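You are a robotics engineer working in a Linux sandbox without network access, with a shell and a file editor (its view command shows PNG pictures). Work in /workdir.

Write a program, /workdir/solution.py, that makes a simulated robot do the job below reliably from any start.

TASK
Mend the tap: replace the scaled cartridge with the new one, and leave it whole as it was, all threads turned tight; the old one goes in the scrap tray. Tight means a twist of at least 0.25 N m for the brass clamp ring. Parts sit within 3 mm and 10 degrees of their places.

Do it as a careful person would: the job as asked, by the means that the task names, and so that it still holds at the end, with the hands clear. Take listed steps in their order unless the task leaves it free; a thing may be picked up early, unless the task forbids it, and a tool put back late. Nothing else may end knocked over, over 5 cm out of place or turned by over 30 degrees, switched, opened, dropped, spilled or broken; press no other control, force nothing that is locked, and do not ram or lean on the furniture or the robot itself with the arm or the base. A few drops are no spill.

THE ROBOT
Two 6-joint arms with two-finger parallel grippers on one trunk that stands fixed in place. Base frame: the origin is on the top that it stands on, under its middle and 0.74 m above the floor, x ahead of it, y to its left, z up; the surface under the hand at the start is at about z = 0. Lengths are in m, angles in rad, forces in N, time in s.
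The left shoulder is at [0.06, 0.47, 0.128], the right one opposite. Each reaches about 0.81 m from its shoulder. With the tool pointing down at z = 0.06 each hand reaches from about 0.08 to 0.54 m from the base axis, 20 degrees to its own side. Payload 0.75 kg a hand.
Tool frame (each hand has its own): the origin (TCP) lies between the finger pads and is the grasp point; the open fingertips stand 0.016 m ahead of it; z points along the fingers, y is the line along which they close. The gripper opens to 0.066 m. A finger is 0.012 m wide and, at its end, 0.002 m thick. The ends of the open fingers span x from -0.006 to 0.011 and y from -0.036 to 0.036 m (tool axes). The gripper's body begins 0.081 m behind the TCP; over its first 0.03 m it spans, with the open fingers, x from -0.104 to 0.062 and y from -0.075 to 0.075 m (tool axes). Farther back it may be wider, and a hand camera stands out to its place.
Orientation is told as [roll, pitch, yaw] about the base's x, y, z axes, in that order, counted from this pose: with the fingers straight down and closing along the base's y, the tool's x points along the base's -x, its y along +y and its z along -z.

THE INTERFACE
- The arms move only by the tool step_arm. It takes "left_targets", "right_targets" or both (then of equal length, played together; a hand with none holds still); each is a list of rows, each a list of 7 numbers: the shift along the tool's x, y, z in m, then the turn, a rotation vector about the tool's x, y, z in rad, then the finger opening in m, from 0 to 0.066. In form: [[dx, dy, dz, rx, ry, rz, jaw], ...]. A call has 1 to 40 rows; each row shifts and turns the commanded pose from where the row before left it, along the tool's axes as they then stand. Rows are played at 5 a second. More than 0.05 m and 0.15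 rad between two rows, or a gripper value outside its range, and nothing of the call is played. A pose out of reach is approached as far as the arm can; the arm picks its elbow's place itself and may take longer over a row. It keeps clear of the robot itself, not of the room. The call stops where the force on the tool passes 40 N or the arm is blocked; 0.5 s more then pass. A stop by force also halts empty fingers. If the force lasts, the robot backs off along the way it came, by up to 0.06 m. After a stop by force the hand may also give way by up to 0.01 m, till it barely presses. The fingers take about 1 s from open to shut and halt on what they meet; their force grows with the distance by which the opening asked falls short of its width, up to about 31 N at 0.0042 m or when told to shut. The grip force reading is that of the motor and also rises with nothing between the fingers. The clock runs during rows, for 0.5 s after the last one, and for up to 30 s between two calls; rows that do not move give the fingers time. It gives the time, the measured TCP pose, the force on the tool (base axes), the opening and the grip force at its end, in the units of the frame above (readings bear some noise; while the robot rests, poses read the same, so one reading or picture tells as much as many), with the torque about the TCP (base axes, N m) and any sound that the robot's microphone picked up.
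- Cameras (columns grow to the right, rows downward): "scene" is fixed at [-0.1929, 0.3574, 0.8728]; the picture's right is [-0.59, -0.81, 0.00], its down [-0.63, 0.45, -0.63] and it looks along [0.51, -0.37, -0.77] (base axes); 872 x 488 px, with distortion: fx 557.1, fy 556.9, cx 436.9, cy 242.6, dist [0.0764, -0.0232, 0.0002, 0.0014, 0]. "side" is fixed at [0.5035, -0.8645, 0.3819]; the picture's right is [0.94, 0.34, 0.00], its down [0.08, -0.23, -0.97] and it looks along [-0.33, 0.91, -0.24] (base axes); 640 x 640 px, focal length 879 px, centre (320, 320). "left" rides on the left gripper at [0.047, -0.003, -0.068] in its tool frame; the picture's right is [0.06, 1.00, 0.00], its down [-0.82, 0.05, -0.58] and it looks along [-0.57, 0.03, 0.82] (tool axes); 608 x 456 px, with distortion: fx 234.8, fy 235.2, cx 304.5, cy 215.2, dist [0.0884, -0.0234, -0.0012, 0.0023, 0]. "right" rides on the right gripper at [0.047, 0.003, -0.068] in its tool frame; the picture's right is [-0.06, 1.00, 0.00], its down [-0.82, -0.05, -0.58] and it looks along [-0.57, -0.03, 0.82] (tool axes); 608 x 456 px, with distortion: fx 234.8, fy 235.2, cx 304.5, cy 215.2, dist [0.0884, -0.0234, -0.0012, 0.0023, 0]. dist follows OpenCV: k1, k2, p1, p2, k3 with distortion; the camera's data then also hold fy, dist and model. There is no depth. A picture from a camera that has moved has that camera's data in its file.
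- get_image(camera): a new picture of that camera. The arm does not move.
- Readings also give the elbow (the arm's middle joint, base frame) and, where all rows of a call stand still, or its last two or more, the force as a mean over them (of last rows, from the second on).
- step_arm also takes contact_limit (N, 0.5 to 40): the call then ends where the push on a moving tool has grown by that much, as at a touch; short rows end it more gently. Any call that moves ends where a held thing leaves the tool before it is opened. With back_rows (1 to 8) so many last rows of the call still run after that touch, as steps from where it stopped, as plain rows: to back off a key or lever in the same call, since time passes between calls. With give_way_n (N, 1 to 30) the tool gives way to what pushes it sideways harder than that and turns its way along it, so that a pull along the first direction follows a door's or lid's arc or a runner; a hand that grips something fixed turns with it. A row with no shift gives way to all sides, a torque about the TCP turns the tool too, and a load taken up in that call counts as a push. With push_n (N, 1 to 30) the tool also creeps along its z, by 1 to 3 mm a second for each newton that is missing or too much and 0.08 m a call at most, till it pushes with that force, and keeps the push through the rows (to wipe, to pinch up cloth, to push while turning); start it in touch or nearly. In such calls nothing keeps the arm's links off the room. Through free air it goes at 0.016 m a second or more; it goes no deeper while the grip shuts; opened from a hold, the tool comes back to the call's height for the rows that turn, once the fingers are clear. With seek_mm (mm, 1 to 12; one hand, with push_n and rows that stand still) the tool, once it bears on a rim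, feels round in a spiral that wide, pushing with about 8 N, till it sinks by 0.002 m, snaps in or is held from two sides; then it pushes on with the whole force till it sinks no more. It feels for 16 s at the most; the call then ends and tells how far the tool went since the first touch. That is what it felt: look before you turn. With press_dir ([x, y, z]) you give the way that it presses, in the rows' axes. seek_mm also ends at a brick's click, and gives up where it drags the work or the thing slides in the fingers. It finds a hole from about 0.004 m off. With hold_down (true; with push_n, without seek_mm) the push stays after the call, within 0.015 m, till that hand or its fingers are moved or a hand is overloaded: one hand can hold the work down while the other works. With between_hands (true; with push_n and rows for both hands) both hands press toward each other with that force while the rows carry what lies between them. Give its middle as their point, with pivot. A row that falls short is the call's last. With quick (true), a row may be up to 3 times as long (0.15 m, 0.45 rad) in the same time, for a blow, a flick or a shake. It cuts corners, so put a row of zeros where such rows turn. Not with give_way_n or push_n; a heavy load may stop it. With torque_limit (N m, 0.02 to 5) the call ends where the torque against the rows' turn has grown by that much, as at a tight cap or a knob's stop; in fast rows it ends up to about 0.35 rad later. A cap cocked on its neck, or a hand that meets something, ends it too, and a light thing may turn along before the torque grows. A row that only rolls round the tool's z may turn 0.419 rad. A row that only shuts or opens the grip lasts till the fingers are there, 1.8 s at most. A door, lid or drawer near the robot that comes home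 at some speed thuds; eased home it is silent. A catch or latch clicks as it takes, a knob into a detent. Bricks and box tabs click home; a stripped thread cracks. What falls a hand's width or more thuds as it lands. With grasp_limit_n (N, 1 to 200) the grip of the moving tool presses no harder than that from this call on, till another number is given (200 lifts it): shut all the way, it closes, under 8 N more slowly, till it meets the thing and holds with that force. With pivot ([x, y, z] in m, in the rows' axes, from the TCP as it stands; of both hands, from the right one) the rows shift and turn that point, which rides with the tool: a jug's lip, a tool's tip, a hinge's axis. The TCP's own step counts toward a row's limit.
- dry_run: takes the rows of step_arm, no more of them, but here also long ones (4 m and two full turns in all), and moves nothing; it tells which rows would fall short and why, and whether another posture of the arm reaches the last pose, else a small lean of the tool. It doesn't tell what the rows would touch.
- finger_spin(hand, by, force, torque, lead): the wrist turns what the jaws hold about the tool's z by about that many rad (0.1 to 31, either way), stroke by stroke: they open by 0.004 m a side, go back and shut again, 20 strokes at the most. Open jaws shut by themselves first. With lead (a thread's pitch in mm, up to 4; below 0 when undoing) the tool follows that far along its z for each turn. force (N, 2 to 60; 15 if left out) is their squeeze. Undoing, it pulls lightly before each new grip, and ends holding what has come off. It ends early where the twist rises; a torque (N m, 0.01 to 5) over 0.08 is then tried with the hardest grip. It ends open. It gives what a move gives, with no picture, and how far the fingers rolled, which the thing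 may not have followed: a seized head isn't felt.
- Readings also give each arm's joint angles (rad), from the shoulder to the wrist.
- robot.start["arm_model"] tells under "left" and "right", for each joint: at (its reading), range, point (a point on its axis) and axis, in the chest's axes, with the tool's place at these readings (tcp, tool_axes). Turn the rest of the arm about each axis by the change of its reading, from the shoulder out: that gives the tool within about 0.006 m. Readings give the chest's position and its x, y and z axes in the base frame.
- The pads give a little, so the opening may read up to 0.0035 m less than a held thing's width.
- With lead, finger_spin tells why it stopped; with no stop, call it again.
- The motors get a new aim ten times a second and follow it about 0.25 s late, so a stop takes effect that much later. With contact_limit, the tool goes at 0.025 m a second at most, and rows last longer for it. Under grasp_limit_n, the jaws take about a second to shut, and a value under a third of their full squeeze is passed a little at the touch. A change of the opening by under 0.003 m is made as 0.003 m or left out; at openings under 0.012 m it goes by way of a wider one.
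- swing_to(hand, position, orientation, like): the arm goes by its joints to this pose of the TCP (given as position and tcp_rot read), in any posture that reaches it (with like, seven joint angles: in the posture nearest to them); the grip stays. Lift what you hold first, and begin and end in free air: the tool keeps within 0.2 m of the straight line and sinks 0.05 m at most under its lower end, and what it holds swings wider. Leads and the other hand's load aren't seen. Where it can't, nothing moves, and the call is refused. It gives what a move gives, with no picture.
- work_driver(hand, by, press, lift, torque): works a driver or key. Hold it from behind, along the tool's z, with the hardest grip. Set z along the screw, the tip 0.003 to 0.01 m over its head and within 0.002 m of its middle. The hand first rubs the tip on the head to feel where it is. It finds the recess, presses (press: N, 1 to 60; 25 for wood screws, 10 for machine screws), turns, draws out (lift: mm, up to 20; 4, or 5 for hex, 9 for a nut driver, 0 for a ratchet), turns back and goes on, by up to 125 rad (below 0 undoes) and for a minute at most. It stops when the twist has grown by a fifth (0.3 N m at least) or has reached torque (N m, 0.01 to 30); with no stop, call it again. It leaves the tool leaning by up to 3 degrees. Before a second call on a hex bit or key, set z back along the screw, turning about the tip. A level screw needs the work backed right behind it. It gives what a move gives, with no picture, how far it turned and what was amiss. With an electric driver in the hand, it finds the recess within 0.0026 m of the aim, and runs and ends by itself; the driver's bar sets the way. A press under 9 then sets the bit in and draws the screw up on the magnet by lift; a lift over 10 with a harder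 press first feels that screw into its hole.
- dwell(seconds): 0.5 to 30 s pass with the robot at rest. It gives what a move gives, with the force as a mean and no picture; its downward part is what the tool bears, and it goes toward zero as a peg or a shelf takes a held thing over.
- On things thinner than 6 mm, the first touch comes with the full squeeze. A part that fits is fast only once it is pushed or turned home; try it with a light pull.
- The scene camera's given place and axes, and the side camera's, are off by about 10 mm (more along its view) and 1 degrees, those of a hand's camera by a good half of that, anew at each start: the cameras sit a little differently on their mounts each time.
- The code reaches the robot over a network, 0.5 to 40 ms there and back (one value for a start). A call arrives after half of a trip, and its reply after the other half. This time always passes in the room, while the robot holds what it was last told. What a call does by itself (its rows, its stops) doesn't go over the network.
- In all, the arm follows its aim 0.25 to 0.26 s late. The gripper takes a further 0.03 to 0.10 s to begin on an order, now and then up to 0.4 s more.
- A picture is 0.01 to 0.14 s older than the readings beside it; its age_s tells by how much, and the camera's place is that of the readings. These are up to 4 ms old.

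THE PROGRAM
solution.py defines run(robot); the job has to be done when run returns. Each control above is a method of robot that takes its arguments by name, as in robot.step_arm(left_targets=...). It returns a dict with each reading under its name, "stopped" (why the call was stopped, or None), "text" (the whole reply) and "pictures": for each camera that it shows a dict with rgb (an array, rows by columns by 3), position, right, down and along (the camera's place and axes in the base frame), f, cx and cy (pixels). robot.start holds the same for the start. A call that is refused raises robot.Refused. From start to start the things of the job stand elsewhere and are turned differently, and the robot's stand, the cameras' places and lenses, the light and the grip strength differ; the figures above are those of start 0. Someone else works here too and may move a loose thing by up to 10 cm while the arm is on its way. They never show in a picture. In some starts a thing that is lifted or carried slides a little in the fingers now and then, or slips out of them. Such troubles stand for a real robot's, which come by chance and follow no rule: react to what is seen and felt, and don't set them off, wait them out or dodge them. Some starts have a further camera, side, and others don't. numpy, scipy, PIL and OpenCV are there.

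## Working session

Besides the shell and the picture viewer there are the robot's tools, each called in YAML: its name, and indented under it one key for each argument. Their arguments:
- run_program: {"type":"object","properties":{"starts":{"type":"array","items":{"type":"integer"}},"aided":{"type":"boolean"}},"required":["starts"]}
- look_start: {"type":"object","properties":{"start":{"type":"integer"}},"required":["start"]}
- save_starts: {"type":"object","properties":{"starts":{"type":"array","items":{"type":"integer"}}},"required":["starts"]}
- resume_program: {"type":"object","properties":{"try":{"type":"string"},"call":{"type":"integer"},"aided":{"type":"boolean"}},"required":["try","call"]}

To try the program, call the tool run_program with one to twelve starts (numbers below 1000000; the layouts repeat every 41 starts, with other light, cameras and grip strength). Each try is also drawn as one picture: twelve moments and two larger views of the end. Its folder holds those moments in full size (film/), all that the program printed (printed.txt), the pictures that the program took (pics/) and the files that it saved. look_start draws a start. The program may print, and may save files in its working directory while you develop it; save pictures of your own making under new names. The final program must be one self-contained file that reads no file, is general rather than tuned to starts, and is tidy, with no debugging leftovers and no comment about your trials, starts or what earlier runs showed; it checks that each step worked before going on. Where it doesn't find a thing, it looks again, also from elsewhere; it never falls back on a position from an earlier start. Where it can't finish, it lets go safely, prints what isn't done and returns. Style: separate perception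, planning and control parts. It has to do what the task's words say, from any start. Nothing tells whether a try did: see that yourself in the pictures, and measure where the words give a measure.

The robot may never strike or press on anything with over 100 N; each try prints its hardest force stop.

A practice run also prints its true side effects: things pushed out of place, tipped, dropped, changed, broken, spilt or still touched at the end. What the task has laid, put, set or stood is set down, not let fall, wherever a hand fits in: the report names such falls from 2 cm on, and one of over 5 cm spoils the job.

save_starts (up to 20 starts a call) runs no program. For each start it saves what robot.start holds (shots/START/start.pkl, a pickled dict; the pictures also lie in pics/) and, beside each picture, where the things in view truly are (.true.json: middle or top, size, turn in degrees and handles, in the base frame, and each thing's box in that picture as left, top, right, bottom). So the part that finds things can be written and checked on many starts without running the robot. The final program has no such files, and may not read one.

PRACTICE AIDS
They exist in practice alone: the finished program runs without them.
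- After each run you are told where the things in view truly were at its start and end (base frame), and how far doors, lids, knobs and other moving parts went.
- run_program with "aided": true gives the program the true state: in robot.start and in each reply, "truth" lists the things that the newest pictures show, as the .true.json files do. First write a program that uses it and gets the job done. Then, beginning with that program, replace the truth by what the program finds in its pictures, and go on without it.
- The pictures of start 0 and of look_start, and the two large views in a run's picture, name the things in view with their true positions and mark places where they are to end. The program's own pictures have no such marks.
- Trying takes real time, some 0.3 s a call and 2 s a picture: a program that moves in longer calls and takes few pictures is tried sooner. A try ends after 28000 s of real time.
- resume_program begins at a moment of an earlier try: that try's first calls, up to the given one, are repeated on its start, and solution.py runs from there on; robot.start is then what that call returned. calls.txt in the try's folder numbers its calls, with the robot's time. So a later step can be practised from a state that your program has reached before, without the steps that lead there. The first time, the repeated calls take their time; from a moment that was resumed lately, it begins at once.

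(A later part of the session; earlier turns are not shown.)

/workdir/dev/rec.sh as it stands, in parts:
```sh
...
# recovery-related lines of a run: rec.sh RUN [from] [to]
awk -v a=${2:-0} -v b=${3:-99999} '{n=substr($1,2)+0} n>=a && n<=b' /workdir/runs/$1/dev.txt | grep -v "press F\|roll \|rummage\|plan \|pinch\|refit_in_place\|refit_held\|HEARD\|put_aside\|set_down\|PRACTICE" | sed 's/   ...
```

run_program:
  starts: [100,101,102,103,104,105,106,107,108,109,110,111]
  aided: true

```text
start 100: the program ran to its end; ended at 743 s after 477 calls; force stops 0; side effects: none; picture: runs/029_start100/film.png
truly, at the start (base frame, m): spare basin tap middle [0.176, -0.033, 0.055], turned -75.0 degrees; new cartridge middle [0.2, 0.321, 0.016], turned -108.0 degrees; chrome dome middle [0.195, -0.028, 0.117], turned -75.0 degrees; chrome lever middle [0.157, -0.037, 0.15], turned -75.0 degrees; scrap top [0.275, -0.321, 0.004], turned -90.0 degrees; scrap tray middle [0.275, -0.321, 0.018], turned -90.0 degrees; cartridge board middle [0.294, 0.244, 0.004], turned -109.0 degrees; tap leaflet middle [0.536, -0.025, 0.133], turned -86.0 degrees; blue shorts middle [0.539, -0.399, 0.033], its own corners (two of the hem, then the upper outer ends) [[0.493, -0.389, 0.001], [0.502, -0.519, 0.001], [0.607, -0.517, 0.006], [0.632, -0.369, 0.002]], the middle of its top edge [0.559, -0.475, 0.001], 18% lying open
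truly, at the end (base frame, m): spare basin tap middle [0.176, -0.033, 0.055], turned -76.0 degrees; new cartridge middle [0.195, -0.03, 0.118], turned -78.0 degrees; brass clamp ring middle [0.195, -0.028, 0.113], turned 113.0 degrees; chrome dome middle [0.195, -0.028, 0.117], turned -75.0 degrees; chrome lever middle [0.157, -0.038, 0.15], turned -75.0 degrees; scaled cartridge middle [0.275, -0.321, 0.038], turned -91.0 degrees; scrap top [0.275, -0.321, 0.004], turned -90.0 degrees; scrap tray middle [0.275, -0.321, 0.018], turned -90.0 degrees; cartridge board middle [0.294, 0.244, 0.004], turned -109.0 degrees; blue shorts middle [0.539, -0.399, 0.033], its own corners (two of the hem, then the upper outer ends) [[0.493, -0.389, 0.001], [0.502, -0.519, 0.001], [0.607, -0.517, 0.006], [0.632, -0.369, 0.002]], the middle of its top edge [0.559, -0.475, 0.001], 18% lying open; iron middle [0.14, 0.77, 0.215], turned 70.0 degrees
truly, parts that move: iron heat dial turns from 0 (shut) to 270 (open) degrees: 0 at the start, 0 to 0 on the way, 0 at the end
#477 The tap is mended.

start 101: the program ran to its end; ended at 714 s after 460 calls; force stops 2, the hardest at 40 N; side effects: none; picture: runs/029_start101/film.png
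truly, at the start (base frame, m): spare basin tap middle [0.239, 0.031, 0.055], turned -67.0 degrees; new cartridge middle [0.214, 0.365, 0.042], turned 13.0 degrees; chrome dome middle [0.258, 0.038, 0.117], turned -67.0 degrees; chrome lever middle [0.222, 0.023, 0.15], turned -67.0 degrees; scrap top [0.218, -0.273, 0.004], turned -117.0 degrees; tap leaflet middle [0.5, 0.054, 0.133], turned -82.0 degrees; cartridge board middle [0.22, 0.309, 0.004], turned -63.0 degrees; scrap tray middle [0.218, -0.273, 0.018], turned -117.0 degrees; blue shorts middle [0.489, -0.349, 0.033], its own corners (two of the hem, then the upper outer ends) [[0.443, -0.339, 0.001], [0.452, -0.469, 0.001], [0.557, -0.467, 0.006], [0.582, -0.319, 0.002]], the middle of its top edge [0.509, -0.425, 0.001], 18% lying open
truly, at the end (base frame, m): spare basin tap middle [0.239, 0.031, 0.055], turned -67.0 degrees; new cartridge middle [0.258, 0.037, 0.118], turned -66.0 degrees; chrome dome middle [0.258, 0.039, 0.117], turned -67.0 degrees; chrome lever middle [0.221, 0.024, 0.15], turned -68.0 degrees; scaled cartridge middle [0.218, -0.275, 0.038], turned -90.0 degrees; scrap top [0.218, -0.273, 0.004], turned -117.0 degrees; cartridge board middle [0.22, 0.309, 0.004], turned -63.0 degrees; scrap tray middle [0.218, -0.273, 0.018], turned -117.0 degrees; blue shorts middle [0.489, -0.349, 0.033], its own corners (two of the hem, then the upper outer ends) [[0.443, -0.339, 0.001], [0.452, -0.469, 0.001], [0.557, -0.467, 0.006], [0.582, -0.319, 0.002]], the middle of its top edge [0.509, -0.425, 0.001], 18% lying open; iron heat dial middle [0.095, 0.834, 0.218], turned to 0.0 degrees (shut 0.0, open 270.0)
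truly, parts that move: iron heat dial turns from 0 (shut) to 270 (open) degrees: 0 at the start, 0 to 0 on the way, 0 at the end
#460 The tap is mended.

start 102: the program ran to its end; ended at 729 s after 467 calls; force stops 1, the hardest at 40 N; side effects: none; picture: runs/029_start102/film.png
truly, at the start (base frame, m): spare basin tap middle [0.197, -0.03, 0.055], turned -55.0 degrees; new cartridge middle [0.102, 0.332, 0.034], turned -109.0 degrees; chrome dome middle [0.214, -0.019, 0.117], turned -55.0 degrees; chrome lever middle [0.181, -0.041, 0.15], turned -55.0 degrees; scrap top [0.208, -0.29, 0.004], turned -58.0 degrees; tap leaflet middle [0.46, 0.021, 0.133], turned -95.0 degrees; scrap tray middle [0.208, -0.29, 0.018], turned -58.0 degrees; cartridge board middle [0.232, 0.275, 0.004], turned -57.0 degrees; blue shorts middle [0.439, -0.349, 0.033], its own corners (two of the hem, then the upper outer ends) [[0.393, -0.339, 0.001], [0.402, -0.469, 0.001], [0.507, -0.467, 0.006], [0.532, -0.319, 0.002]], the middle of its top edge [0.459, -0.425, 0.001], 18% lying open
truly, at the end (base frame, m): spare basin tap middle [0.197, -0.03, 0.055], turned -55.0 degrees; new cartridge middle [0.215, -0.019, 0.118], turned -56.0 degrees; chrome dome middle [0.214, -0.019, 0.117], turned -56.0 degrees; chrome lever middle [0.181, -0.041, 0.15], turned -55.0 degrees; scaled cartridge middle [0.208, -0.29, 0.038], turned -90.0 degrees; scrap top [0.208, -0.29, 0.004], turned -58.0 degrees; scrap tray middle [0.208, -0.29, 0.018], turned -58.0 degrees; blue shorts middle [0.439, -0.349, 0.033], its own corners (two of the hem, then the upper outer ends) [[0.393, -0.339, 0.001], [0.402, -0.469, 0.001], [0.507, -0.467, 0.006], [0.532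, -0.319, 0.002]], the middle of its top edge [0.459, -0.425, 0.001], 18% lying open; cartridge board middle [0.232, 0.275, 0.004], turned -57.0 degrees
#467 The tap is mended.

start 103: the program ran to its end; ended at 1431 s after 963 calls; force stops 1, the hardest at 40 N; side effects: none; picture: runs/029_start103/film.png
truly, at the start (base frame, m): spare basin tap middle [0.288, -0.014, 0.055], turned -94.0 degrees; new cartridge middle [0.261, 0.332, 0.042], turned 40.0 degrees; chrome dome middle [0.308, -0.015, 0.117], turned -94.0 degrees; chrome lever middle [0.269, -0.012, 0.15], turned -94.0 degrees; scrap top [0.276, -0.339, 0.004], turned -68.0 degrees; tap leaflet middle [0.52, -0.024, 0.133], turned -95.0 degrees; cartridge board middle [0.266, 0.292, 0.004], turned -111.0 degrees; scrap tray middle [0.276, -0.339, 0.018], turned -68.0 degrees
truly, at the end (base frame, m): spare basin tap middle [0.289, -0.015, 0.055], turned -95.0 degrees; new cartridge middle [0.309, -0.018, 0.118], turned -91.0 degrees; chrome dome middle [0.309, -0.017, 0.117], turned -95.0 degrees; chrome lever middle [0.27, -0.016, 0.15], turned -91.0 degrees; scaled cartridge middle [0.276, -0.34, 0.038], turned -93.0 degrees; scrap top [0.276, -0.339, 0.004], turned -68.0 degrees; scrap tray middle [0.276, -0.339, 0.018], turned -68.0 degrees; cartridge board middle [0.266, 0.292, 0.004], turned -111.0 degrees; iron heat dial middle [0.145, 0.784, 0.218], turned to 0.0 degrees (shut 0.0, open 270.0); iron middle [0.14, 0.77, 0.215], turned 70.0 degrees; blue shorts middle [0.539, -0.399, 0.033], its own corners (two of the hem, then the upper outer ends) [[0.493, -0.389, 0.001], [0.502, -0.519, 0.001], [0.607, -0.517, 0.006], [0.632, -0.369, 0.002]], the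 middle of its top edge [0.559, -0.475, 0.001], 18% lying open
truly, parts that move: iron heat dial turns from 0 (shut) to 270 (open) degrees: 0 at the start, 0 to 0 on the way, 0 at the end
#97 Trouble: the lever slipped out of the fingers.
#372 Trouble: the new cartridge does not go home.
#538 Trouble: the new cartridge does not go home.
#549 Trouble: the new cartridge is not where it was.
#809 Trouble: the tap is not where it was.
#963 The tap is mended.

start 104: the program ran to its end; ended at 776 s after 524 calls; force stops 0; side effects: none; picture: runs/029_start104/film.png
truly, at the start (base frame, m): spare basin tap middle [0.176, -0.01, 0.055], turned -85.0 degrees; new cartridge middle [0.257, 0.26, 0.042], turned 87.0 degrees; chrome dome middle [0.196, -0.008, 0.117], turned -85.0 degrees; chrome lever middle [0.157, -0.012, 0.15], turned -85.0 degrees; scrap top [0.307, -0.24, 0.004], turned -100.0 degrees; scrap tray middle [0.307, -0.24, 0.018], turned -100.0 degrees; tap leaflet middle [0.523, 0.135, 0.133], turned -86.0 degrees; cartridge board middle [0.285, 0.232, 0.004], turned -92.0 degrees; blue shorts middle [0.539, -0.349, 0.033], its own corners (two of the hem, then the upper outer ends) [[0.493, -0.339, 0.001], [0.502, -0.469, 0.001], [0.607, -0.467, 0.006], [0.632, -0.319, 0.002]], the middle of its top edge [0.559, -0.425, 0.001], 18% lying open
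truly, at the end (base frame, m): spare basin tap middle [0.177, -0.01, 0.055], turned -86.0 degrees; new cartridge middle [0.197, -0.01, 0.118], turned -83.0 degrees; brass clamp ring middle [0.197, -0.009, 0.113], turned 116.0 degrees; chrome dome middle [0.197, -0.009, 0.117], turned -86.0 degrees; chrome lever middle [0.157, -0.011, 0.15], turned -86.0 degrees; scaled cartridge middle [0.308, -0.24, 0.038], turned -91.0 degrees; scrap top [0.307, -0.24, 0.004], turned -100.0 degrees; scrap tray middle [0.307, -0.24, 0.018], turned -100.0 degrees; cartridge board middle [0.285, 0.233, 0.004], turned -92.0 degrees; blue shorts middle [0.539, -0.349, 0.033], its own corners (two of the hem, then the upper outer ends) [[0.493, -0.339, 0.001], [0.502, -0.469, 0.001], [0.607, -0.467, 0.006], [0.632, -0.319, 0.002]], the middle of its top edge [0.559, -0.425, 0.001], 18% lying open
truly, parts that move: iron heat dial turns from 0 (shut) to 270 (open) degrees: 0 at the start, 0 to 0 on the way, 0 at the end
#524 The tap is mended.

start 105: the program ran to its end; ended at 1841 s after 1379 calls; force stops 10, the hardest at 40 N; side effects: none; picture: runs/029_start105/film.png
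truly, at the start (base frame, m): spare basin tap middle [0.194, -0.038, 0.055], turned -51.0 degrees; new cartridge middle [0.312, 0.292, 0.019], turned 62.0 degrees; chrome dome middle [0.209, -0.026, 0.117], turned -51.0 degrees; chrome lever middle [0.179, -0.051, 0.15], turned -51.0 degrees; scrap top [0.183, -0.256, 0.004], turned -93.0 degrees; tap leaflet middle [0.513, 0.099, 0.133], turned -88.0 degrees; scrap tray middle [0.183, -0.256, 0.018], turned -93.0 degrees; blue shorts middle [0.489, -0.349, 0.033], its own corners (two of the hem, then the upper outer ends) [[0.443, -0.339, 0.001], [0.452, -0.469, 0.001], [0.557, -0.467, 0.006], [0.582, -0.319, 0.002]], the middle of its top edge [0.509, -0.425, 0.001], 18% lying open; cartridge board middle [0.19, 0.314, 0.004], turned -108.0 degrees
truly, at the end (base frame, m): spare basin tap middle [0.194, -0.038, 0.055], turned -51.0 degrees; new cartridge middle [0.21, -0.027, 0.118], turned -50.0 degrees; brass clamp ring middle [0.21, -0.026, 0.113], turned 153.0 degrees; chrome dome middle [0.21, -0.026, 0.117], turned -51.0 degrees; chrome lever middle [0.179, -0.05, 0.15], turned -52.0 degrees; scaled cartridge middle [0.184, -0.257, 0.038], turned -90.0 degrees; scrap top [0.183, -0.256, 0.004], turned -93.0 degrees; cartridge board middle [0.19, 0.314, 0.004], turned -108.0 degrees; scrap tray middle [0.183, -0.256, 0.018], turned -93.0 degrees; blue shorts middle [0.489, -0.349, 0.033], its own corners (two of the hem, then the upper outer ends) [[0.443, -0.339, 0.001], [0.452, -0.469, 0.001], [0.557, -0.467, 0.006], [0.582, -0.319, 0.002]], the middle of its top edge [0.509, -0.425, 0.001], 18% lying open
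#369 Trouble: the new cartridge does not go home.
#620 Trouble: the new cartridge does not go on.
#732 Trouble: the new cartridge does not go home.
#849 Trouble: the new cartridge does not go home.
#1101 Trouble: the new cartridge does not go on.
#1140 Trouble: the new cartridge is not where it was.
#1379 The tap is mended.

start 106: the program ran to its end; ended at 845 s after 520 calls; force stops 0; side effects: none; picture: runs/029_start106/film.png
truly, at the start (base frame, m): spare basin tap middle [0.27, -0.004, 0.055], turned -113.0 degrees; new cartridge middle [0.297, 0.227, 0.042], turned 94.0 degrees; chrome dome middle [0.288, -0.012, 0.117], turned -113.0 degrees; chrome lever middle [0.252, 0.003, 0.15], turned -113.0 degrees; scrap top [0.245, -0.221, 0.004], turned -82.0 degrees; scrap tray middle [0.245, -0.221, 0.018], turned -82.0 degrees; tap leaflet middle [0.543, 0.029, 0.133], turned -102.0 degrees; cartridge board middle [0.317, 0.279, 0.004], turned -100.0 degrees; blue shorts middle [0.539, -0.399, 0.033], its own corners (two of the hem, then the upper outer ends) [[0.493, -0.389, 0.001], [0.502, -0.519, 0.001], [0.607, -0.517, 0.006], [0.632, -0.369, 0.002]], the middle of its top edge [0.559, -0.475, 0.001], 18% lying open
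truly, at the end (base frame, m): spare basin tap middle [0.27, -0.006, 0.055], turned -114.0 degrees; new cartridge middle [0.288, -0.016, 0.118], turned -115.0 degrees; chrome dome middle [0.289, -0.014, 0.117], turned -115.0 degrees; chrome lever middle [0.253, 0.002, 0.15], turned -114.0 degrees; scaled cartridge middle [0.245, -0.222, 0.038], turned -121.0 degrees; scrap top [0.245, -0.221, 0.004], turned -82.0 degrees; cartridge board middle [0.317, 0.279, 0.004], turned -100.0 degrees; scrap tray middle [0.245, -0.221, 0.018], turned -82.0 degrees; iron heat dial middle [0.145, 0.784, 0.218], turned to 0.0 degrees (shut 0.0, open 270.0); blue shorts middle [0.539, -0.399, 0.033], its own corners (two of the hem, then the upper outer ends) [[0.493, -0.389, 0.001], [0.502, -0.519, 0.001], [0.607, -0.517, 0.006], [0.632, -0.369, 0.002]], the middle of its top edge [0.559, -0.475, 0.001], 18% lying open; iron middle [0.14, 0.77, 0.215], turned 70.0 degrees
truly, parts that move: iron heat dial turns from 0 (shut) to 270 (open) degrees: 0 at the start, 0 to 0 on the way, 0 at the end
#393 Trouble: the clamp ring does not come off.
#520 The tap is mended.

start 107: the program ran to its end; ended at 727 s after 453 calls; force stops 1, the hardest at 40 N; side effects: none; picture: runs/029_start107/film.png
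truly, at the start (base frame, m): spare basin tap middle [0.254, 0.092, 0.055], turned -83.0 degrees; new cartridge middle [0.183, 0.33, 0.042], turned -176.0 degrees; chrome dome middle [0.274, 0.095, 0.117], turned -83.0 degrees; chrome lever middle [0.235, 0.09, 0.15], turned -83.0 degrees; scrap top [0.183, -0.279, 0.004], turned -60.0 degrees; tap leaflet middle [0.511, 0.113, 0.133], turned -93.0 degrees; cartridge board middle [0.223, 0.298, 0.004], turned -73.0 degrees; scrap tray middle [0.183, -0.279, 0.018], turned -60.0 degrees; blue shorts middle [0.489, -0.349, 0.033], its own corners (two of the hem, then the upper outer ends) [[0.443, -0.339, 0.001], [0.452, -0.469, 0.001], [0.557, -0.467, 0.006], [0.582, -0.319, 0.002]], the middle of its top edge [0.509, -0.425, 0.001], 18% lying open
truly, at the end (base frame, m): spare basin tap middle [0.255, 0.093, 0.055], turned -83.0 degrees; new cartridge middle [0.275, 0.094, 0.118], turned -84.0 degrees; chrome dome middle [0.275, 0.095, 0.117], turned -90.0 degrees; chrome lever middle [0.235, 0.091, 0.15], turned -84.0 degrees; scaled cartridge middle [0.18, -0.278, 0.038], turned -151.0 degrees; scrap top [0.183, -0.279, 0.004], turned -60.0 degrees; cartridge board middle [0.223, 0.298, 0.004], turned -73.0 degrees; scrap tray middle [0.183, -0.279, 0.018], turned -60.0 degrees; blue shorts middle [0.489, -0.349, 0.033], its own corners (two of the hem, then the upper outer ends) [[0.443, -0.339, 0.001], [0.452, -0.469, 0.001], [0.557, -0.467, 0.006], [0.582, -0.319, 0.002]], the middle of its top edge [0.509, -0.425, 0.001], 18% lying open
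#453 The tap is mended.

start 108: the program ran to its end; ended at 840 s after 518 calls; force stops 0; side effects: none; picture: runs/029_start108/film.png
truly, at the start (base frame, m): spare basin tap middle [0.19, 0.059, 0.055], turned -59.0 degrees; new cartridge middle [0.188, 0.309, 0.037], turned -178.0 degrees; chrome dome middle [0.208, 0.069, 0.117], turned -59.0 degrees; chrome lever middle [0.174, 0.049, 0.15], turned -59.0 degrees; scrap top [0.247, -0.23, 0.004], turned -63.0 degrees; cartridge board middle [0.271, 0.324, 0.004], turned -73.0 degrees; tap leaflet middle [0.529, 0.143, 0.133], turned -91.0 degrees; scrap tray middle [0.247, -0.23, 0.018], turned -63.0 degrees; blue shorts middle [0.539, -0.299, 0.033], its own corners (two of the hem, then the upper outer ends) [[0.493, -0.289, 0.001], [0.502, -0.419, 0.001], [0.607, -0.417, 0.006], [0.632, -0.269, 0.002]], the middle of its top edge [0.559, -0.375, 0.001], 18% lying open
truly, at the end (base frame, m): spare basin tap middle [0.191, 0.059, 0.055], turned -59.0 degrees; new cartridge middle [0.209, 0.068, 0.118], turned -59.0 degrees; chrome dome middle [0.208, 0.07, 0.117], turned -59.0 degrees; chrome lever middle [0.174, 0.049, 0.15], turned -59.0 degrees; scaled cartridge middle [0.248, -0.23, 0.038], turned -89.0 degrees; scrap top [0.247, -0.23, 0.004], turned -63.0 degrees; cartridge board middle [0.271, 0.324, 0.004], turned -73.0 degrees; scrap tray middle [0.247, -0.23, 0.018], turned -63.0 degrees; blue shorts middle [0.539, -0.299, 0.033], its own corners (two of the hem, then the upper outer ends) [[0.493, -0.289, 0.001], [0.502, -0.419, 0.001], [0.607, -0.417, 0.006], [0.632, -0.269, 0.002]], the middle of its top edge [0.559, -0.375, 0.001], 18% lying open
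#222 Trouble: the fingers missed the scaled cartridge.
#518 The tap is mended.

start 109: the program ran to its end; ended at 872 s after 533 calls; force stops 0; side effects: none; picture: runs/029_start109/film.png
truly, at the start (base frame, m): spare basin tap middle [0.202, 0.018, 0.055], turned -76.0 degrees; new cartridge middle [0.177, 0.351, 0.034], turned -128.0 degrees; chrome dome middle [0.222, 0.023, 0.117], turned -76.0 degrees; chrome lever middle [0.183, 0.013, 0.15], turned -76.0 degrees; scrap top [0.273, -0.264, 0.004], turned -118.0 degrees; tap leaflet middle [0.54, 0.082, 0.133], turned -77.0 degrees; scrap tray middle [0.273, -0.264, 0.018], turned -118.0 degrees; cartridge board middle [0.297, 0.362, 0.004], turned -75.0 degrees; blue shorts middle [0.539, -0.299, 0.033], its own corners (two of the hem, then the upper outer ends) [[0.493, -0.289, 0.001], [0.502, -0.419, 0.001], [0.607, -0.417, 0.006], [0.632, -0.269, 0.002]], the middle of its top edge [0.559, -0.375, 0.001], 18% lying open
truly, at the end (base frame, m): spare basin tap middle [0.202, 0.018, 0.055], turned -76.0 degrees; new cartridge middle [0.222, 0.021, 0.118], turned -77.0 degrees; chrome dome middle [0.222, 0.023, 0.117], turned 164.0 degrees; chrome lever middle [0.183, 0.014, 0.15], turned -76.0 degrees; scaled cartridge middle [0.274, -0.266, 0.038], turned -93.0 degrees; scrap top [0.273, -0.264, 0.004], turned -118.0 degrees; cartridge board middle [0.297, 0.362, 0.004], turned -75.0 degrees; scrap tray middle [0.273, -0.264, 0.018], turned -118.0 degrees; blue shorts middle [0.539, -0.299, 0.033], its own corners (two of the hem, then the upper outer ends) [[0.493, -0.289, 0.001], [0.502, -0.419, 0.001], [0.607, -0.417, 0.006], [0.632, -0.269, 0.002]], the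 middle of its top edge [0.559, -0.375, 0.001], 18% lying open
#391 Trouble: the dome is not where it was.
#533 The tap is mended.

start 110: the program ran to its end; ended at 855 s after 524 calls; force stops 0; side effects: none; picture: runs/029_start110/film.png
truly, at the start (base frame, m): spare basin tap middle [0.234, 0.017, 0.055], turned -60.0 degrees; new cartridge middle [0.266, 0.344, 0.042], turned 79.0 degrees; chrome dome middle [0.251, 0.027, 0.117], turned -60.0 degrees; chrome lever middle [0.217, 0.007, 0.15], turned -60.0 degrees; scrap top [0.23, -0.233, 0.004], turned -128.0 degrees; cartridge board middle [0.234, 0.309, 0.004], turned -88.0 degrees; scrap tray middle [0.23, -0.233, 0.018], turned -128.0 degrees; tap leaflet middle [0.513, 0.049, 0.133], turned -90.0 degrees; blue shorts middle [0.489, -0.349, 0.033], its own corners (two of the hem, then the upper outer ends) [[0.443, -0.339, 0.001], [0.452, -0.469, 0.001], [0.557, -0.467, 0.006], [0.582, -0.319, 0.002]], the middle of its top edge [0.509, -0.425, 0.001], 18% lying open
truly, at the end (base frame, m): spare basin tap middle [0.234, 0.017, 0.055], turned -60.0 degrees; new cartridge middle [0.252, 0.025, 0.118], turned -59.0 degrees; chrome dome middle [0.251, 0.027, 0.117], turned -132.0 degrees; chrome lever middle [0.216, 0.008, 0.15], turned -61.0 degrees; scaled cartridge middle [0.229, -0.235, 0.038], turned -93.0 degrees; scrap top [0.23, -0.233, 0.004], turned -128.0 degrees; cartridge board middle [0.234, 0.309, 0.004], turned -88.0 degrees; scrap tray middle [0.23, -0.233, 0.018], turned -128.0 degrees; blue shorts middle [0.489, -0.349, 0.033], its own corners (two of the hem, then the upper outer ends) [[0.443, -0.339, 0.001], [0.452, -0.469, 0.001], [0.557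, -0.467, 0.006], [0.582, -0.319, 0.002]], the middle of its top edge [0.509, -0.425, 0.001], 18% lying open
#386 Trouble: the dome is not where it was.
#524 The tap is mended.

start 111: the program ran to its end; ended at 1201 s after 940 calls; force stops 0; side effects: none; picture: runs/029_start111/film.png
truly, at the start (base frame, m): spare basin tap middle [0.191, -0.022, 0.055], turned -57.0 degrees; new cartridge middle [0.326, 0.302, 0.019], turned 106.0 degrees; chrome dome middle [0.208, -0.012, 0.117], turned -57.0 degrees; chrome lever middle [0.175, -0.033, 0.15], turned -57.0 degrees; scrap top [0.257, -0.246, 0.004], turned -77.0 degrees; tap leaflet middle [0.486, 0.06, 0.133], turned -83.0 degrees; scrap tray middle [0.257, -0.246, 0.018], turned -77.0 degrees; cartridge board middle [0.223, 0.243, 0.004], turned -67.0 degrees; blue shorts middle [0.489, -0.349, 0.033], its own corners (two of the hem, then the upper outer ends) [[0.443, -0.339, 0.001], [0.452, -0.469, 0.001], [0.557, -0.467, 0.006], [0.582, -0.319, 0.002]], the middle of its top edge [0.509, -0.425, 0.001], 18% lying open
truly, at the end (base frame, m): spare basin tap middle [0.191, -0.023, 0.055], turned -57.0 degrees; new cartridge middle [0.208, -0.012, 0.124], turned 127.0 degrees; brass clamp ring middle [0.287, -0.413, 0.012], turned -60.0 degrees; chrome dome middle [0.135, -0.256, 0.019], turned -61.0 degrees; chrome lever middle [0.097, -0.141, 0.009], turned -150.0 degrees; scaled cartridge middle [0.258, -0.247, 0.038], turned -90.0 degrees; scrap top [0.257, -0.246, 0.004], turned -77.0 degrees; scrap tray middle [0.257, -0.246, 0.018], turned -77.0 degrees; cartridge board middle [0.223, 0.243, 0.004], turned -67.0 degrees; blue shorts middle [0.489, -0.349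, 0.033], its own corners (two of the hem, then the upper outer ends) [[0.443, -0.339, 0.001], [0.452, -0.469, 0.001], [0.557, -0.467, 0.006], [0.582, -0.319, 0.002]], the middle of its top edge [0.509, -0.425, 0.001], 18% lying open
#373 Trouble: the new cartridge does not go home.
#402 Trouble: the tap is not where it was.
#505 Trouble: the new cartridge does not go home.
#612 Trouble: the new cartridge does not go home.
#715 Trouble: the new cartridge does not go home.
#821 Trouble: the new cartridge does not go home.
#930 Trouble: the new cartridge does not go home.
#937 Trouble: the right arm was stopped on its way.
#940 Not done: fit the new cartridge; screw the clamp ring tight; fit the dome; fit the lever.
```

```bash
cd /workdir; for s in 103 105 111; do echo "=== $s"; grep "new cartridge\|STOP\|PRINT" runs/029_start$s/dev.txt | grep -v "rummage_on\|plan \|pinch" | sed 's/  */ /g; s/ [0-9.]*s$//; s/new cartridge/NC/g' | cut -c1-170 | head -48; done
```

```text
=== 103
#78 rummage NC 0.49 lean 0.4 yaw 11.7 | true@78 [0.261, 0.332, 0.042] d=[ 3 -6 2] yaw 40.0 tilt 0
#96 STOP step_arm stopped in row 12 (right hand): the held thing left the tool; the commanded pose is now th []
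#97 PRINT Trouble: the lever slipped out of the fingers.
#263 fit NC t=482
#263 _slide_on NC t=482
#263 _study NC t=482
#277 locate NC 0.65 moved [ 0.4 0.5 -2.6] yaw 26.2 tilt 0.5 lean 0.2 yaw 37.9 | true@277 [0.261, 0.332, 0.042] d=[ 3 -5 -1] yaw 40.0 tilt 0
#277 study NC 0.66 moved [ 0.4 0.7 -2.5] yaw 27.3 tilt 0.4 lean 0.0 yaw 39.0 | true@277 [0.261, 0.332, 0.042] d=[ 3 -5 -1] yaw 40.0 tilt 0
#280 refit_in_place NC 0.61 moved [0.2 0.3 0.2] yaw -0.0 tilt 0.3 lean 0.3 yaw 38.9 | true@280 [0.261, 0.332, 0.042] d=[ 3 -4 0] yaw 40.0 tilt 0
#283 refit_in_place NC 0.47 moved [ 0.6 -0.2 0.3] yaw -1.1 tilt 0.2 lean 0.4 yaw 37.8 | true@283 [0.261, 0.332, 0.042] d=[ 4 -5 0] yaw 40.0 tilt 0
#290 refit_held NC 0.41 moved [ 0.1 0.1 -0.2] yaw -0.3 tilt 0.6 lean 9.7 yaw -95.0 | true@290 [0.296, -0.068, 0.158] d=[-1 -4 -1] yaw -93.0 tilt 9
#372 PRINT Trouble: the NC does not go home.
#377 fit NC t=621
#377 _slide_on NC t=621
#410 refit_held NC 0.39 moved [ 0.5 0.8 -5.7] yaw -2.2 tilt 3.3 lean 1.3 yaw -97.3 | true@410 [0.334, 0.02, 0.165] d=[ 1 -6 0] yaw -98.0 tilt 1
#536 STOP step_arm stopped in row 4 (right hand): the force on the tool passed its limit at 40 N (the reading []
#538 PRINT Trouble: the NC does not go home.
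#542 refit_held NC 0.08 moved [0.5 0.9 0.6] yaw 0.2 tilt 0.2 lean 0.5 yaw -89.7 | true@542 [0.151, -0.238, 0.066] d=[-2 -2 -4] yaw -48.0 tilt 78
#549 refit_in_place NC 0.07 moved [ 3.7 -4.5 -0. ] yaw -0.2 tilt 0.2 lean 0.2 yaw -90.2 | true@549 [0.133, -0.232, 0.018] d=[ 19 -13 16] yaw -28.0 tilt 90
#549 PRINT Trouble: the NC is not where it was.
#549 fit NC t=809
#549 _slide_on NC t=809
#565 _study NC t=833
#578 locate NC 0.62 moved [-12.3 16.9 -2.9] yaw 71.7 tilt 89.6 lean 89.6 yaw -18.3 | true@578 [0.133, -0.232, 0.018] d=[-3 -4 -2] yaw -28.0 tilt 90
#578 study NC 0.60 moved [-12.4 16.9 -2.5] yaw 70.4 tilt 89.8 lean 89.8 yaw -19.6 | true@578 [0.133, -0.232, 0.018] d=[-3 -4 -1] yaw -28.0 tilt 90
#578 park NC t=861
#581 refit_in_place NC 0.51 moved [-0.2 -0.2 0.4] yaw 0.0 tilt 0.2 lean 89.6 yaw -19.5 | true@581 [0.133, -0.232, 0.018] d=[-3 -4 -1] yaw -28.0 tilt 90
#584 refit_in_place NC 0.36 moved [ 0.4 0.8 -0. ] yaw 0.1 tilt 0.1 lean 89.6 yaw -19.5 | true@584 [0.133, -0.232, 0.018] d=[-3 -4 -1] yaw -28.0 tilt 90
#593 refit_held NC 0.39 moved [ 1.5 -0.5 -0.4] yaw 0.1 tilt 1.1 lean 44.8 yaw -167.2 | true@593 [0.219, 0.014, 0.306] d=[ 1 -6 0] yaw -167.0 tilt 46
#595 refit_offered NC 0.55 moved [-1.1 1.3 1.4] yaw 0.2 tilt 1.4 lean 46.2 yaw -167.0 | true@595 [0.219, 0.015, 0.308] d=[ 0 -5 -1] yaw -167.0 tilt 46
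#599 refit_offered NC 0.53 moved [0.4 1.2 0.5] yaw 0.9 tilt 0.6 lean 46.2 yaw -166.3 | true@599 [0.219, 0.016, 0.308] d=[ 1 -5 0] yaw -167.0 tilt 46
#602 refit_offered NC 0.46 moved [ 0.1 -0. -0.6] yaw -0.2 tilt 0.4 lean 46.1 yaw -166.7 | true@602 [0.219, 0.016, 0.309] d=[ 1 -5 -2] yaw -167.0 tilt 46
#614 refit_held NC 0.45 moved [-0.2 0.4 0.8] yaw 0.6 tilt 0.1 lean 0.7 yaw -59.7 | true@614 [0.165, 0.071, 0.06] d=[ 1 -3 0] yaw -57.0 tilt 1
#621 refit_in_place NC 0.53 moved [-0.3 -0.1 -0.3] yaw -0.5 tilt 0.4 lean 0.4 yaw -60.5 | true@621 [0.164, 0.069, 0.034] d=[ 1 -3 0] yaw -58.0 tilt 0
#627 refit_in_place NC 0.55 moved [-1.1 -1.4 -0.2] yaw 0.2 tilt 0.6 lean 0.2 yaw -60.3 | true@627 [0.164, 0.069, 0.034] d=[ 0 -4 -1] yaw -58.0 tilt 0
#633 refit_in_place NC 0.39 moved [-0. -0.1 0.8] yaw 2.3 tilt 0.5 lean 0.6 yaw -57.9 | true@633 [0.164, 0.069, 0.034] d=[ 0 -5 0] yaw -58.0 tilt 0
#641 refit_held NC 0.37 moved [0.2 0.6 0.2] yaw 0.4 tilt 0.3 lean 3.6 yaw -94.5 | true@641 [0.345, 0.012, 0.163] d=[ 0 -6 0] yaw -95.0 tilt 3
#766 STOP step_arm stopped in row 26 (right hand): the torque grew by the amount asked; the commanded pose is []
#809 PRINT Trouble: the tap is not where it was.
#963 PRINT The tap is mended.
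=== 105
#73 rummage NC 0.53 lean 91.9 yaw -0.3 | true@73 [0.312, 0.292, 0.019] d=[6 1 0] yaw 62.0 tilt 90
#229 fit NC t=386
#229 _slide_on NC t=386
#229 _study NC t=386
#251 locate NC 0.48 moved [ 2.1 -0.1 -2.3] yaw -18.5 tilt 1.5 lean 90.9 yaw -17.7 | true@251 [0.312, 0.292, 0.019] d=[ 8 1 -3] yaw 62.0 tilt 90
#251 study NC 0.41 moved [ 2.2 -0.1 -2.5] yaw -76.1 tilt 1.7 lean 90.4 yaw -75.8 | true@251 [0.312, 0.292, 0.019] d=[ 8 -1 -2] yaw 62.0 tilt 90
#251 park NC t=423
#255 refit_in_place NC 0.44 moved [ 0.7 0.2 -0.5] yaw -0.0 tilt 0.4 lean 90.0 yaw -75.6 | true@255 [0.312, 0.292, 0.019] d=[ 9 0 -3] yaw 62.0 tilt 90
#257 refit_in_place NC 0.40 moved [ 0.7 -0.1 -0.2] yaw -0.0 tilt 0.6 lean 89.5 yaw -75.9 | true@257 [0.312, 0.292, 0.019] d=[ 9 -1 -3] yaw 62.0 tilt 90
#265 refit_held NC 0.36 moved [ 0.4 -0.8 -0.1] yaw 0.0 tilt 1.8 lean 46.8 yaw -135.2 | true@265 [0.213, -0.008, 0.308] d=[ 9 -4 -2] yaw 99.0 tilt 46
#267 refit_offered NC 0.49 moved [-1.8 4. -0.9] yaw -0.2 tilt 1.3 lean 45.8 yaw -135.7 | true@267 [0.213, -0.009, 0.307] d=[ 7 1 -1] yaw 99.0 tilt 46
#270 refit_offered NC 0.47 moved [ 0.7 0.7 -1.4] yaw -0.3 tilt 0.6 lean 46.1 yaw -136.2 | true@270 [0.213, -0.009, 0.306] d=[ 7 2 -2] yaw 99.0 tilt 46
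#272 refit_offered NC 0.33 moved [ 0.2 0.1 -0.8] yaw 0.6 tilt 0.5 lean 45.8 yaw -135.4 | true@272 [0.213, -0.009, 0.306] d=[ 8 2 -3] yaw 99.0 tilt 46
#285 refit_held NC 0.29 moved [ 1.6 0.2 -0.2] yaw -0.3 tilt 1.3 lean 1.3 yaw -59.9 | true@285 [0.071, -0.249, 0.06] d=[11 3 0] yaw 173.0 tilt 2
#295 refit_in_place NC 0.39 moved [-0.6 -0.7 -0.4] yaw -0.5 tilt 0.3 lean 0.3 yaw -60.5 | true@295 [0.07, -0.247, 0.034] d=[11 2 -1] yaw 173.0 tilt 0
#299 refit_in_place NC 0.46 moved [0.4 0.5 0.3] yaw -0.1 tilt 0.1 lean 0.4 yaw -60.6 | true@299 [0.07, -0.247, 0.034] d=[11 2 0] yaw 173.0 tilt 0
#301 refit_in_place NC 0.27 moved [ 0.2 -0.2 -0.5] yaw -0.3 tilt 0.2 lean 0.6 yaw -60.9 | true@301 [0.07, -0.247, 0.034] d=[11 2 -1] yaw 173.0 tilt 0
#307 refit_held NC 0.38 moved [ 1.7 -0.2 -0.4] yaw -0.8 tilt 0.1 lean 0.3 yaw -52.6 | true@307 [0.214, 0.02, 0.169] d=[11 2 -2] yaw -178.0 tilt 1
#369 PRINT Trouble: the NC does not go home.
#374 fit NC t=582
#374 _slide_on NC t=582
#419 refit_held NC 0.25 moved [ 0.8 1.6 -1.2] yaw -0.1 tilt 1.4 lean 5.0 yaw -50.6 | true@419 [0.229, -0.063, 0.176] d=[14 -2 -3] yaw 178.0 tilt 6
#441 STOP step_arm stopped in row 2 (left hand): the force on the tool passed its limit at 40 N (the readings []
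#620 PRINT Trouble: the NC does not go on.
#624 refit_held NC 0.27 moved [-1.6 3.4 2.4] yaw -1.4 tilt 6.5 lean 6.1 yaw -61.3 | true@624 [0.143, 0.121, 0.064] d=[12 -3 -1] yaw 161.0 tilt 5
#631 refit_in_place NC 0.42 moved [-1.6 0.5 -0.4] yaw 0.2 tilt 0.5 lean 0.5 yaw -59.8 | true@631 [0.143, 0.117, 0.034] d=[12 -2 0] yaw 162.0 tilt 0
#631 fit NC t=851
#631 _slide_on NC t=851
#655 refit_in_place NC 0.42 moved [0.3 0.1 0.1] yaw 0.1 tilt 0.2 lean 0.6 yaw -59.7 | true@655 [0.143, 0.117, 0.034] d=[12 -2 0] yaw 162.0 tilt 0
#658 refit_in_place NC 0.29 moved [ 0.2 -0.6 -0.6] yaw -0.0 tilt 0.2 lean 0.6 yaw -59.7 | true@658 [0.143, 0.117, 0.034] d=[12 -2 -1] yaw 162.0 tilt 0
#664 refit_held NC 0.25 moved [ 1. -0.2 -0.4] yaw -0.0 tilt 1.4 lean 3.8 yaw -51.0 | true@664 [0.227, -0.066, 0.165] d=[13 -1 -2] yaw 170.0 tilt 5
#732 PRINT Trouble: the NC does not go home.
#737 fit NC t=986
#737 _slide_on NC t=986
#778 refit_held NC 0.23 moved [ 0.1 0.1 -1.6] yaw 2.4 tilt 4.6 lean 2.7 yaw -48.3 | true@778 [0.229, -0.069, 0.17] d=[13 -2 -1] yaw 169.0 tilt 5
#832 STOP step_arm stopped in row 2 (left hand): the force on the tool passed its limit at 40 N (the readings []
#846 STOP step_arm stopped in row 2 (left hand): the force on the tool passed its limit at 40 N (the readings []
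#849 PRINT Trouble: the NC does not go home.
#854 fit NC t=1129
#854 _slide_on NC t=1129
#896 refit_held NC 0.26 moved [0.5 0.5 0.2] yaw -0.2 tilt 0.2 lean 6.2 yaw -50.7 | true@896 [0.229, -0.068, 0.171] d=[14 -1 -2] yaw 166.0 tilt 5
#906 STOP step_arm stopped in row 2 (left hand): the force on the tool passed its limit at 40 N (the readings []
#974 STOP step_arm stopped in row 2 (left hand): the force on the tool passed its limit at 40 N (the readings []
#976 STOP step_arm stopped in row 2 (left hand): the force on the tool passed its limit at 40 N (the readings []
#1026 STOP step_arm stopped in row 2 (left hand): the force on the tool passed its limit at 40 N (the readings []
#1039 STOP step_arm stopped in row 2 (left hand): the force on the tool passed its limit at 40 N (the readings []
#1041 STOP step_arm stopped in row 2 (left hand): the force on the tool passed its limit at 40 N (the readings []
#1076 STOP step_arm stopped in row 2 (left hand): the force on the tool passed its limit at 40 N (the readings []
=== 111
#75 rummage NC 0.48 lean 86.6 yaw -9.6 | true@75 [0.326, 0.302, 0.019] d=[-4 -1 -1] yaw 106.0 tilt 90
#230 fit NC t=377
#230 _slide_on NC t=377
#230 _study NC t=377
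#252 locate NC 0.58 moved [-2.9 1.3 -1.7] yaw 18.8 tilt 4.3 lean 90.8 yaw 8.1 | true@252 [0.326, 0.302, 0.019] d=[-7 0 -4] yaw 106.0 tilt 90
#252 study NC 0.45 moved [-2.7 1.2 -1.6] yaw -23.0 tilt 3.9 lean 90.3 yaw -33.7 | true@252 [0.326, 0.302, 0.019] d=[-7 -1 -3] yaw 106.0 tilt 90
#252 park NC t=414
#256 refit_in_place NC 0.42 moved [ 0.2 0.4 -0.1] yaw 0.0 tilt 0.3 lean 90.1 yaw -33.8 | true@256 [0.326, 0.302, 0.019] d=[-7 0 -3] yaw 106.0 tilt 90
#259 refit_in_place NC 0.28 moved [0.7 0.6 0.6] yaw -0.1 tilt 0.6 lean 89.6 yaw -34.1 | true@259 [0.326, 0.302, 0.019] d=[-6 0 -2] yaw 106.0 tilt 90
#266 refit_held NC 0.42 moved [-0.1 0.6 0.1] yaw -0.0 tilt 0.3 lean 45.3 yaw -134.6 | true@266 [0.224, -0.008, 0.312] d=[-3 -3 -3] yaw 79.0 tilt 46
#268 refit_offered NC 0.46 moved [-0.2 1.4 -0.2] yaw -0.4 tilt 1.7 lean 46.3 yaw -135.5 | true@268 [0.224, -0.008, 0.31] d=[-4 -2 -1] yaw 79.0 tilt 46
#270 refit_offered NC 0.43 moved [-0.2 0.2 -0.1] yaw -0.6 tilt 0.5 lean 46.8 yaw -136.1 | true@270 [0.224, -0.008, 0.31] d=[-4 -2 -1] yaw 79.0 tilt 46
#276 refit_offered NC 0.27 moved [ 0.7 -0.2 -2.9] yaw -0.6 tilt 0.4 lean 46.4 yaw -136.6 | true@276 [0.224, -0.009, 0.308] d=[-3 -1 -2] yaw 79.0 tilt 46
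#288 refit_held NC 0.32 moved [-3.8 -5.9 -2.6] yaw 6.6 tilt 6.9 lean 6.7 yaw -83.7 | true@288 [0.314, -0.113, 0.059] d=[ 0 -1 -2] yaw 129.0 tilt 7
#297 refit_in_place NC 0.44 moved [ 0.1 -0.4 -0.7] yaw 0.3 tilt 0.5 lean 0.5 yaw -89.7 | true@297 [0.322, -0.106, 0.034] d=[-1 -1 -1] yaw 123.0 tilt 0
#301 refit_in_place NC 0.38 moved [ 0. 0.2 -0.3] yaw -0.1 tilt 0.2 lean 0.6 yaw -89.8 | true@301 [0.322, -0.106, 0.034] d=[-1 -1 -1] yaw 123.0 tilt 0
#306 refit_in_place NC 0.30 moved [-0.3 0.2 -0.3] yaw 0.3 tilt 0.1 lean 0.7 yaw -89.6 | true@306 [0.322, -0.106, 0.034] d=[-1 0 -1] yaw 123.0 tilt 0
#311 refit_held NC 0.29 moved [ 1.9 -0.1 -0.3] yaw 0.0 tilt 0.2 lean 0.4 yaw -56.0 | true@311 [0.219, 0.033, 0.171] d=[ 0 -2 -1] yaw 156.0 tilt 0
#373 PRINT Trouble: the NC does not go home.
#378 fit NC t=569
#378 _slide_on NC t=569
#402 PRINT Trouble: the tap is not where it was.
#403 fit NC t=613
#403 _slide_on NC t=613
#442 refit_held NC 0.28 moved [ 1.2 -0.5 2.1] yaw 2.1 tilt 3.4 lean 4.1 yaw -53.6 | true@442 [0.22, 0.033, 0.171] d=[-1 -1 -1] yaw 155.0 tilt 4
#505 PRINT Trouble: the NC does not go home.
#510 fit NC t=736
#510 _slide_on NC t=736
#547 refit_held NC 0.28 moved [1.2 0.3 0.1] yaw 1.1 tilt 3.0 lean 3.8 yaw -54.3 | true@547 [0.219, 0.035, 0.167] d=[-1 -2 -1] yaw 153.0 tilt 4
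#612 PRINT Trouble: the NC does not go home.
#617 fit NC t=851
#617 _slide_on NC t=851
#656 refit_held NC 0.29 moved [1.3 0.1 0.8] yaw 1.0 tilt 3.0 lean 3.8 yaw -54.8 | true@656 [0.219, 0.033, 0.168] d=[-1 -2 -1] yaw 151.0 tilt 4
#715 PRINT Trouble: the NC does not go home.
#720 fit NC t=962
#720 _slide_on NC t=962
#759 refit_held NC 0.25 moved [1.8 0.5 0.1] yaw -0.1 tilt 0.4 lean 1.1 yaw -55.7 | true@759 [0.217, 0.034, 0.17] d=[-1 -2 -2] yaw 149.0 tilt 3
#821 PRINT Trouble: the NC does not go home.
#826 fit NC t=1075
#826 _slide_on NC t=1075
#866 refit_held NC 0.30 moved [1.2 0.3 0.7] yaw 2.4 tilt 2.7 lean 3.2 yaw -53.6 | true@866 [0.218, 0.034, 0.168] d=[-1 -1 -1] yaw 148.0 tilt 3
#930 PRINT Trouble: the NC does not go home.
#936 STOP step_arm ['right hand out of reach, approached as far as the arm can: row 6 (row 6: the arm is stretched; short by 0.009 m and 0.0 rad)']
#937 PRINT Trouble: the right arm was stopped on its way.
#940 PRINT Not done: fit the NC; screw the clamp ring tight; fit the dome; fit the lever.
```

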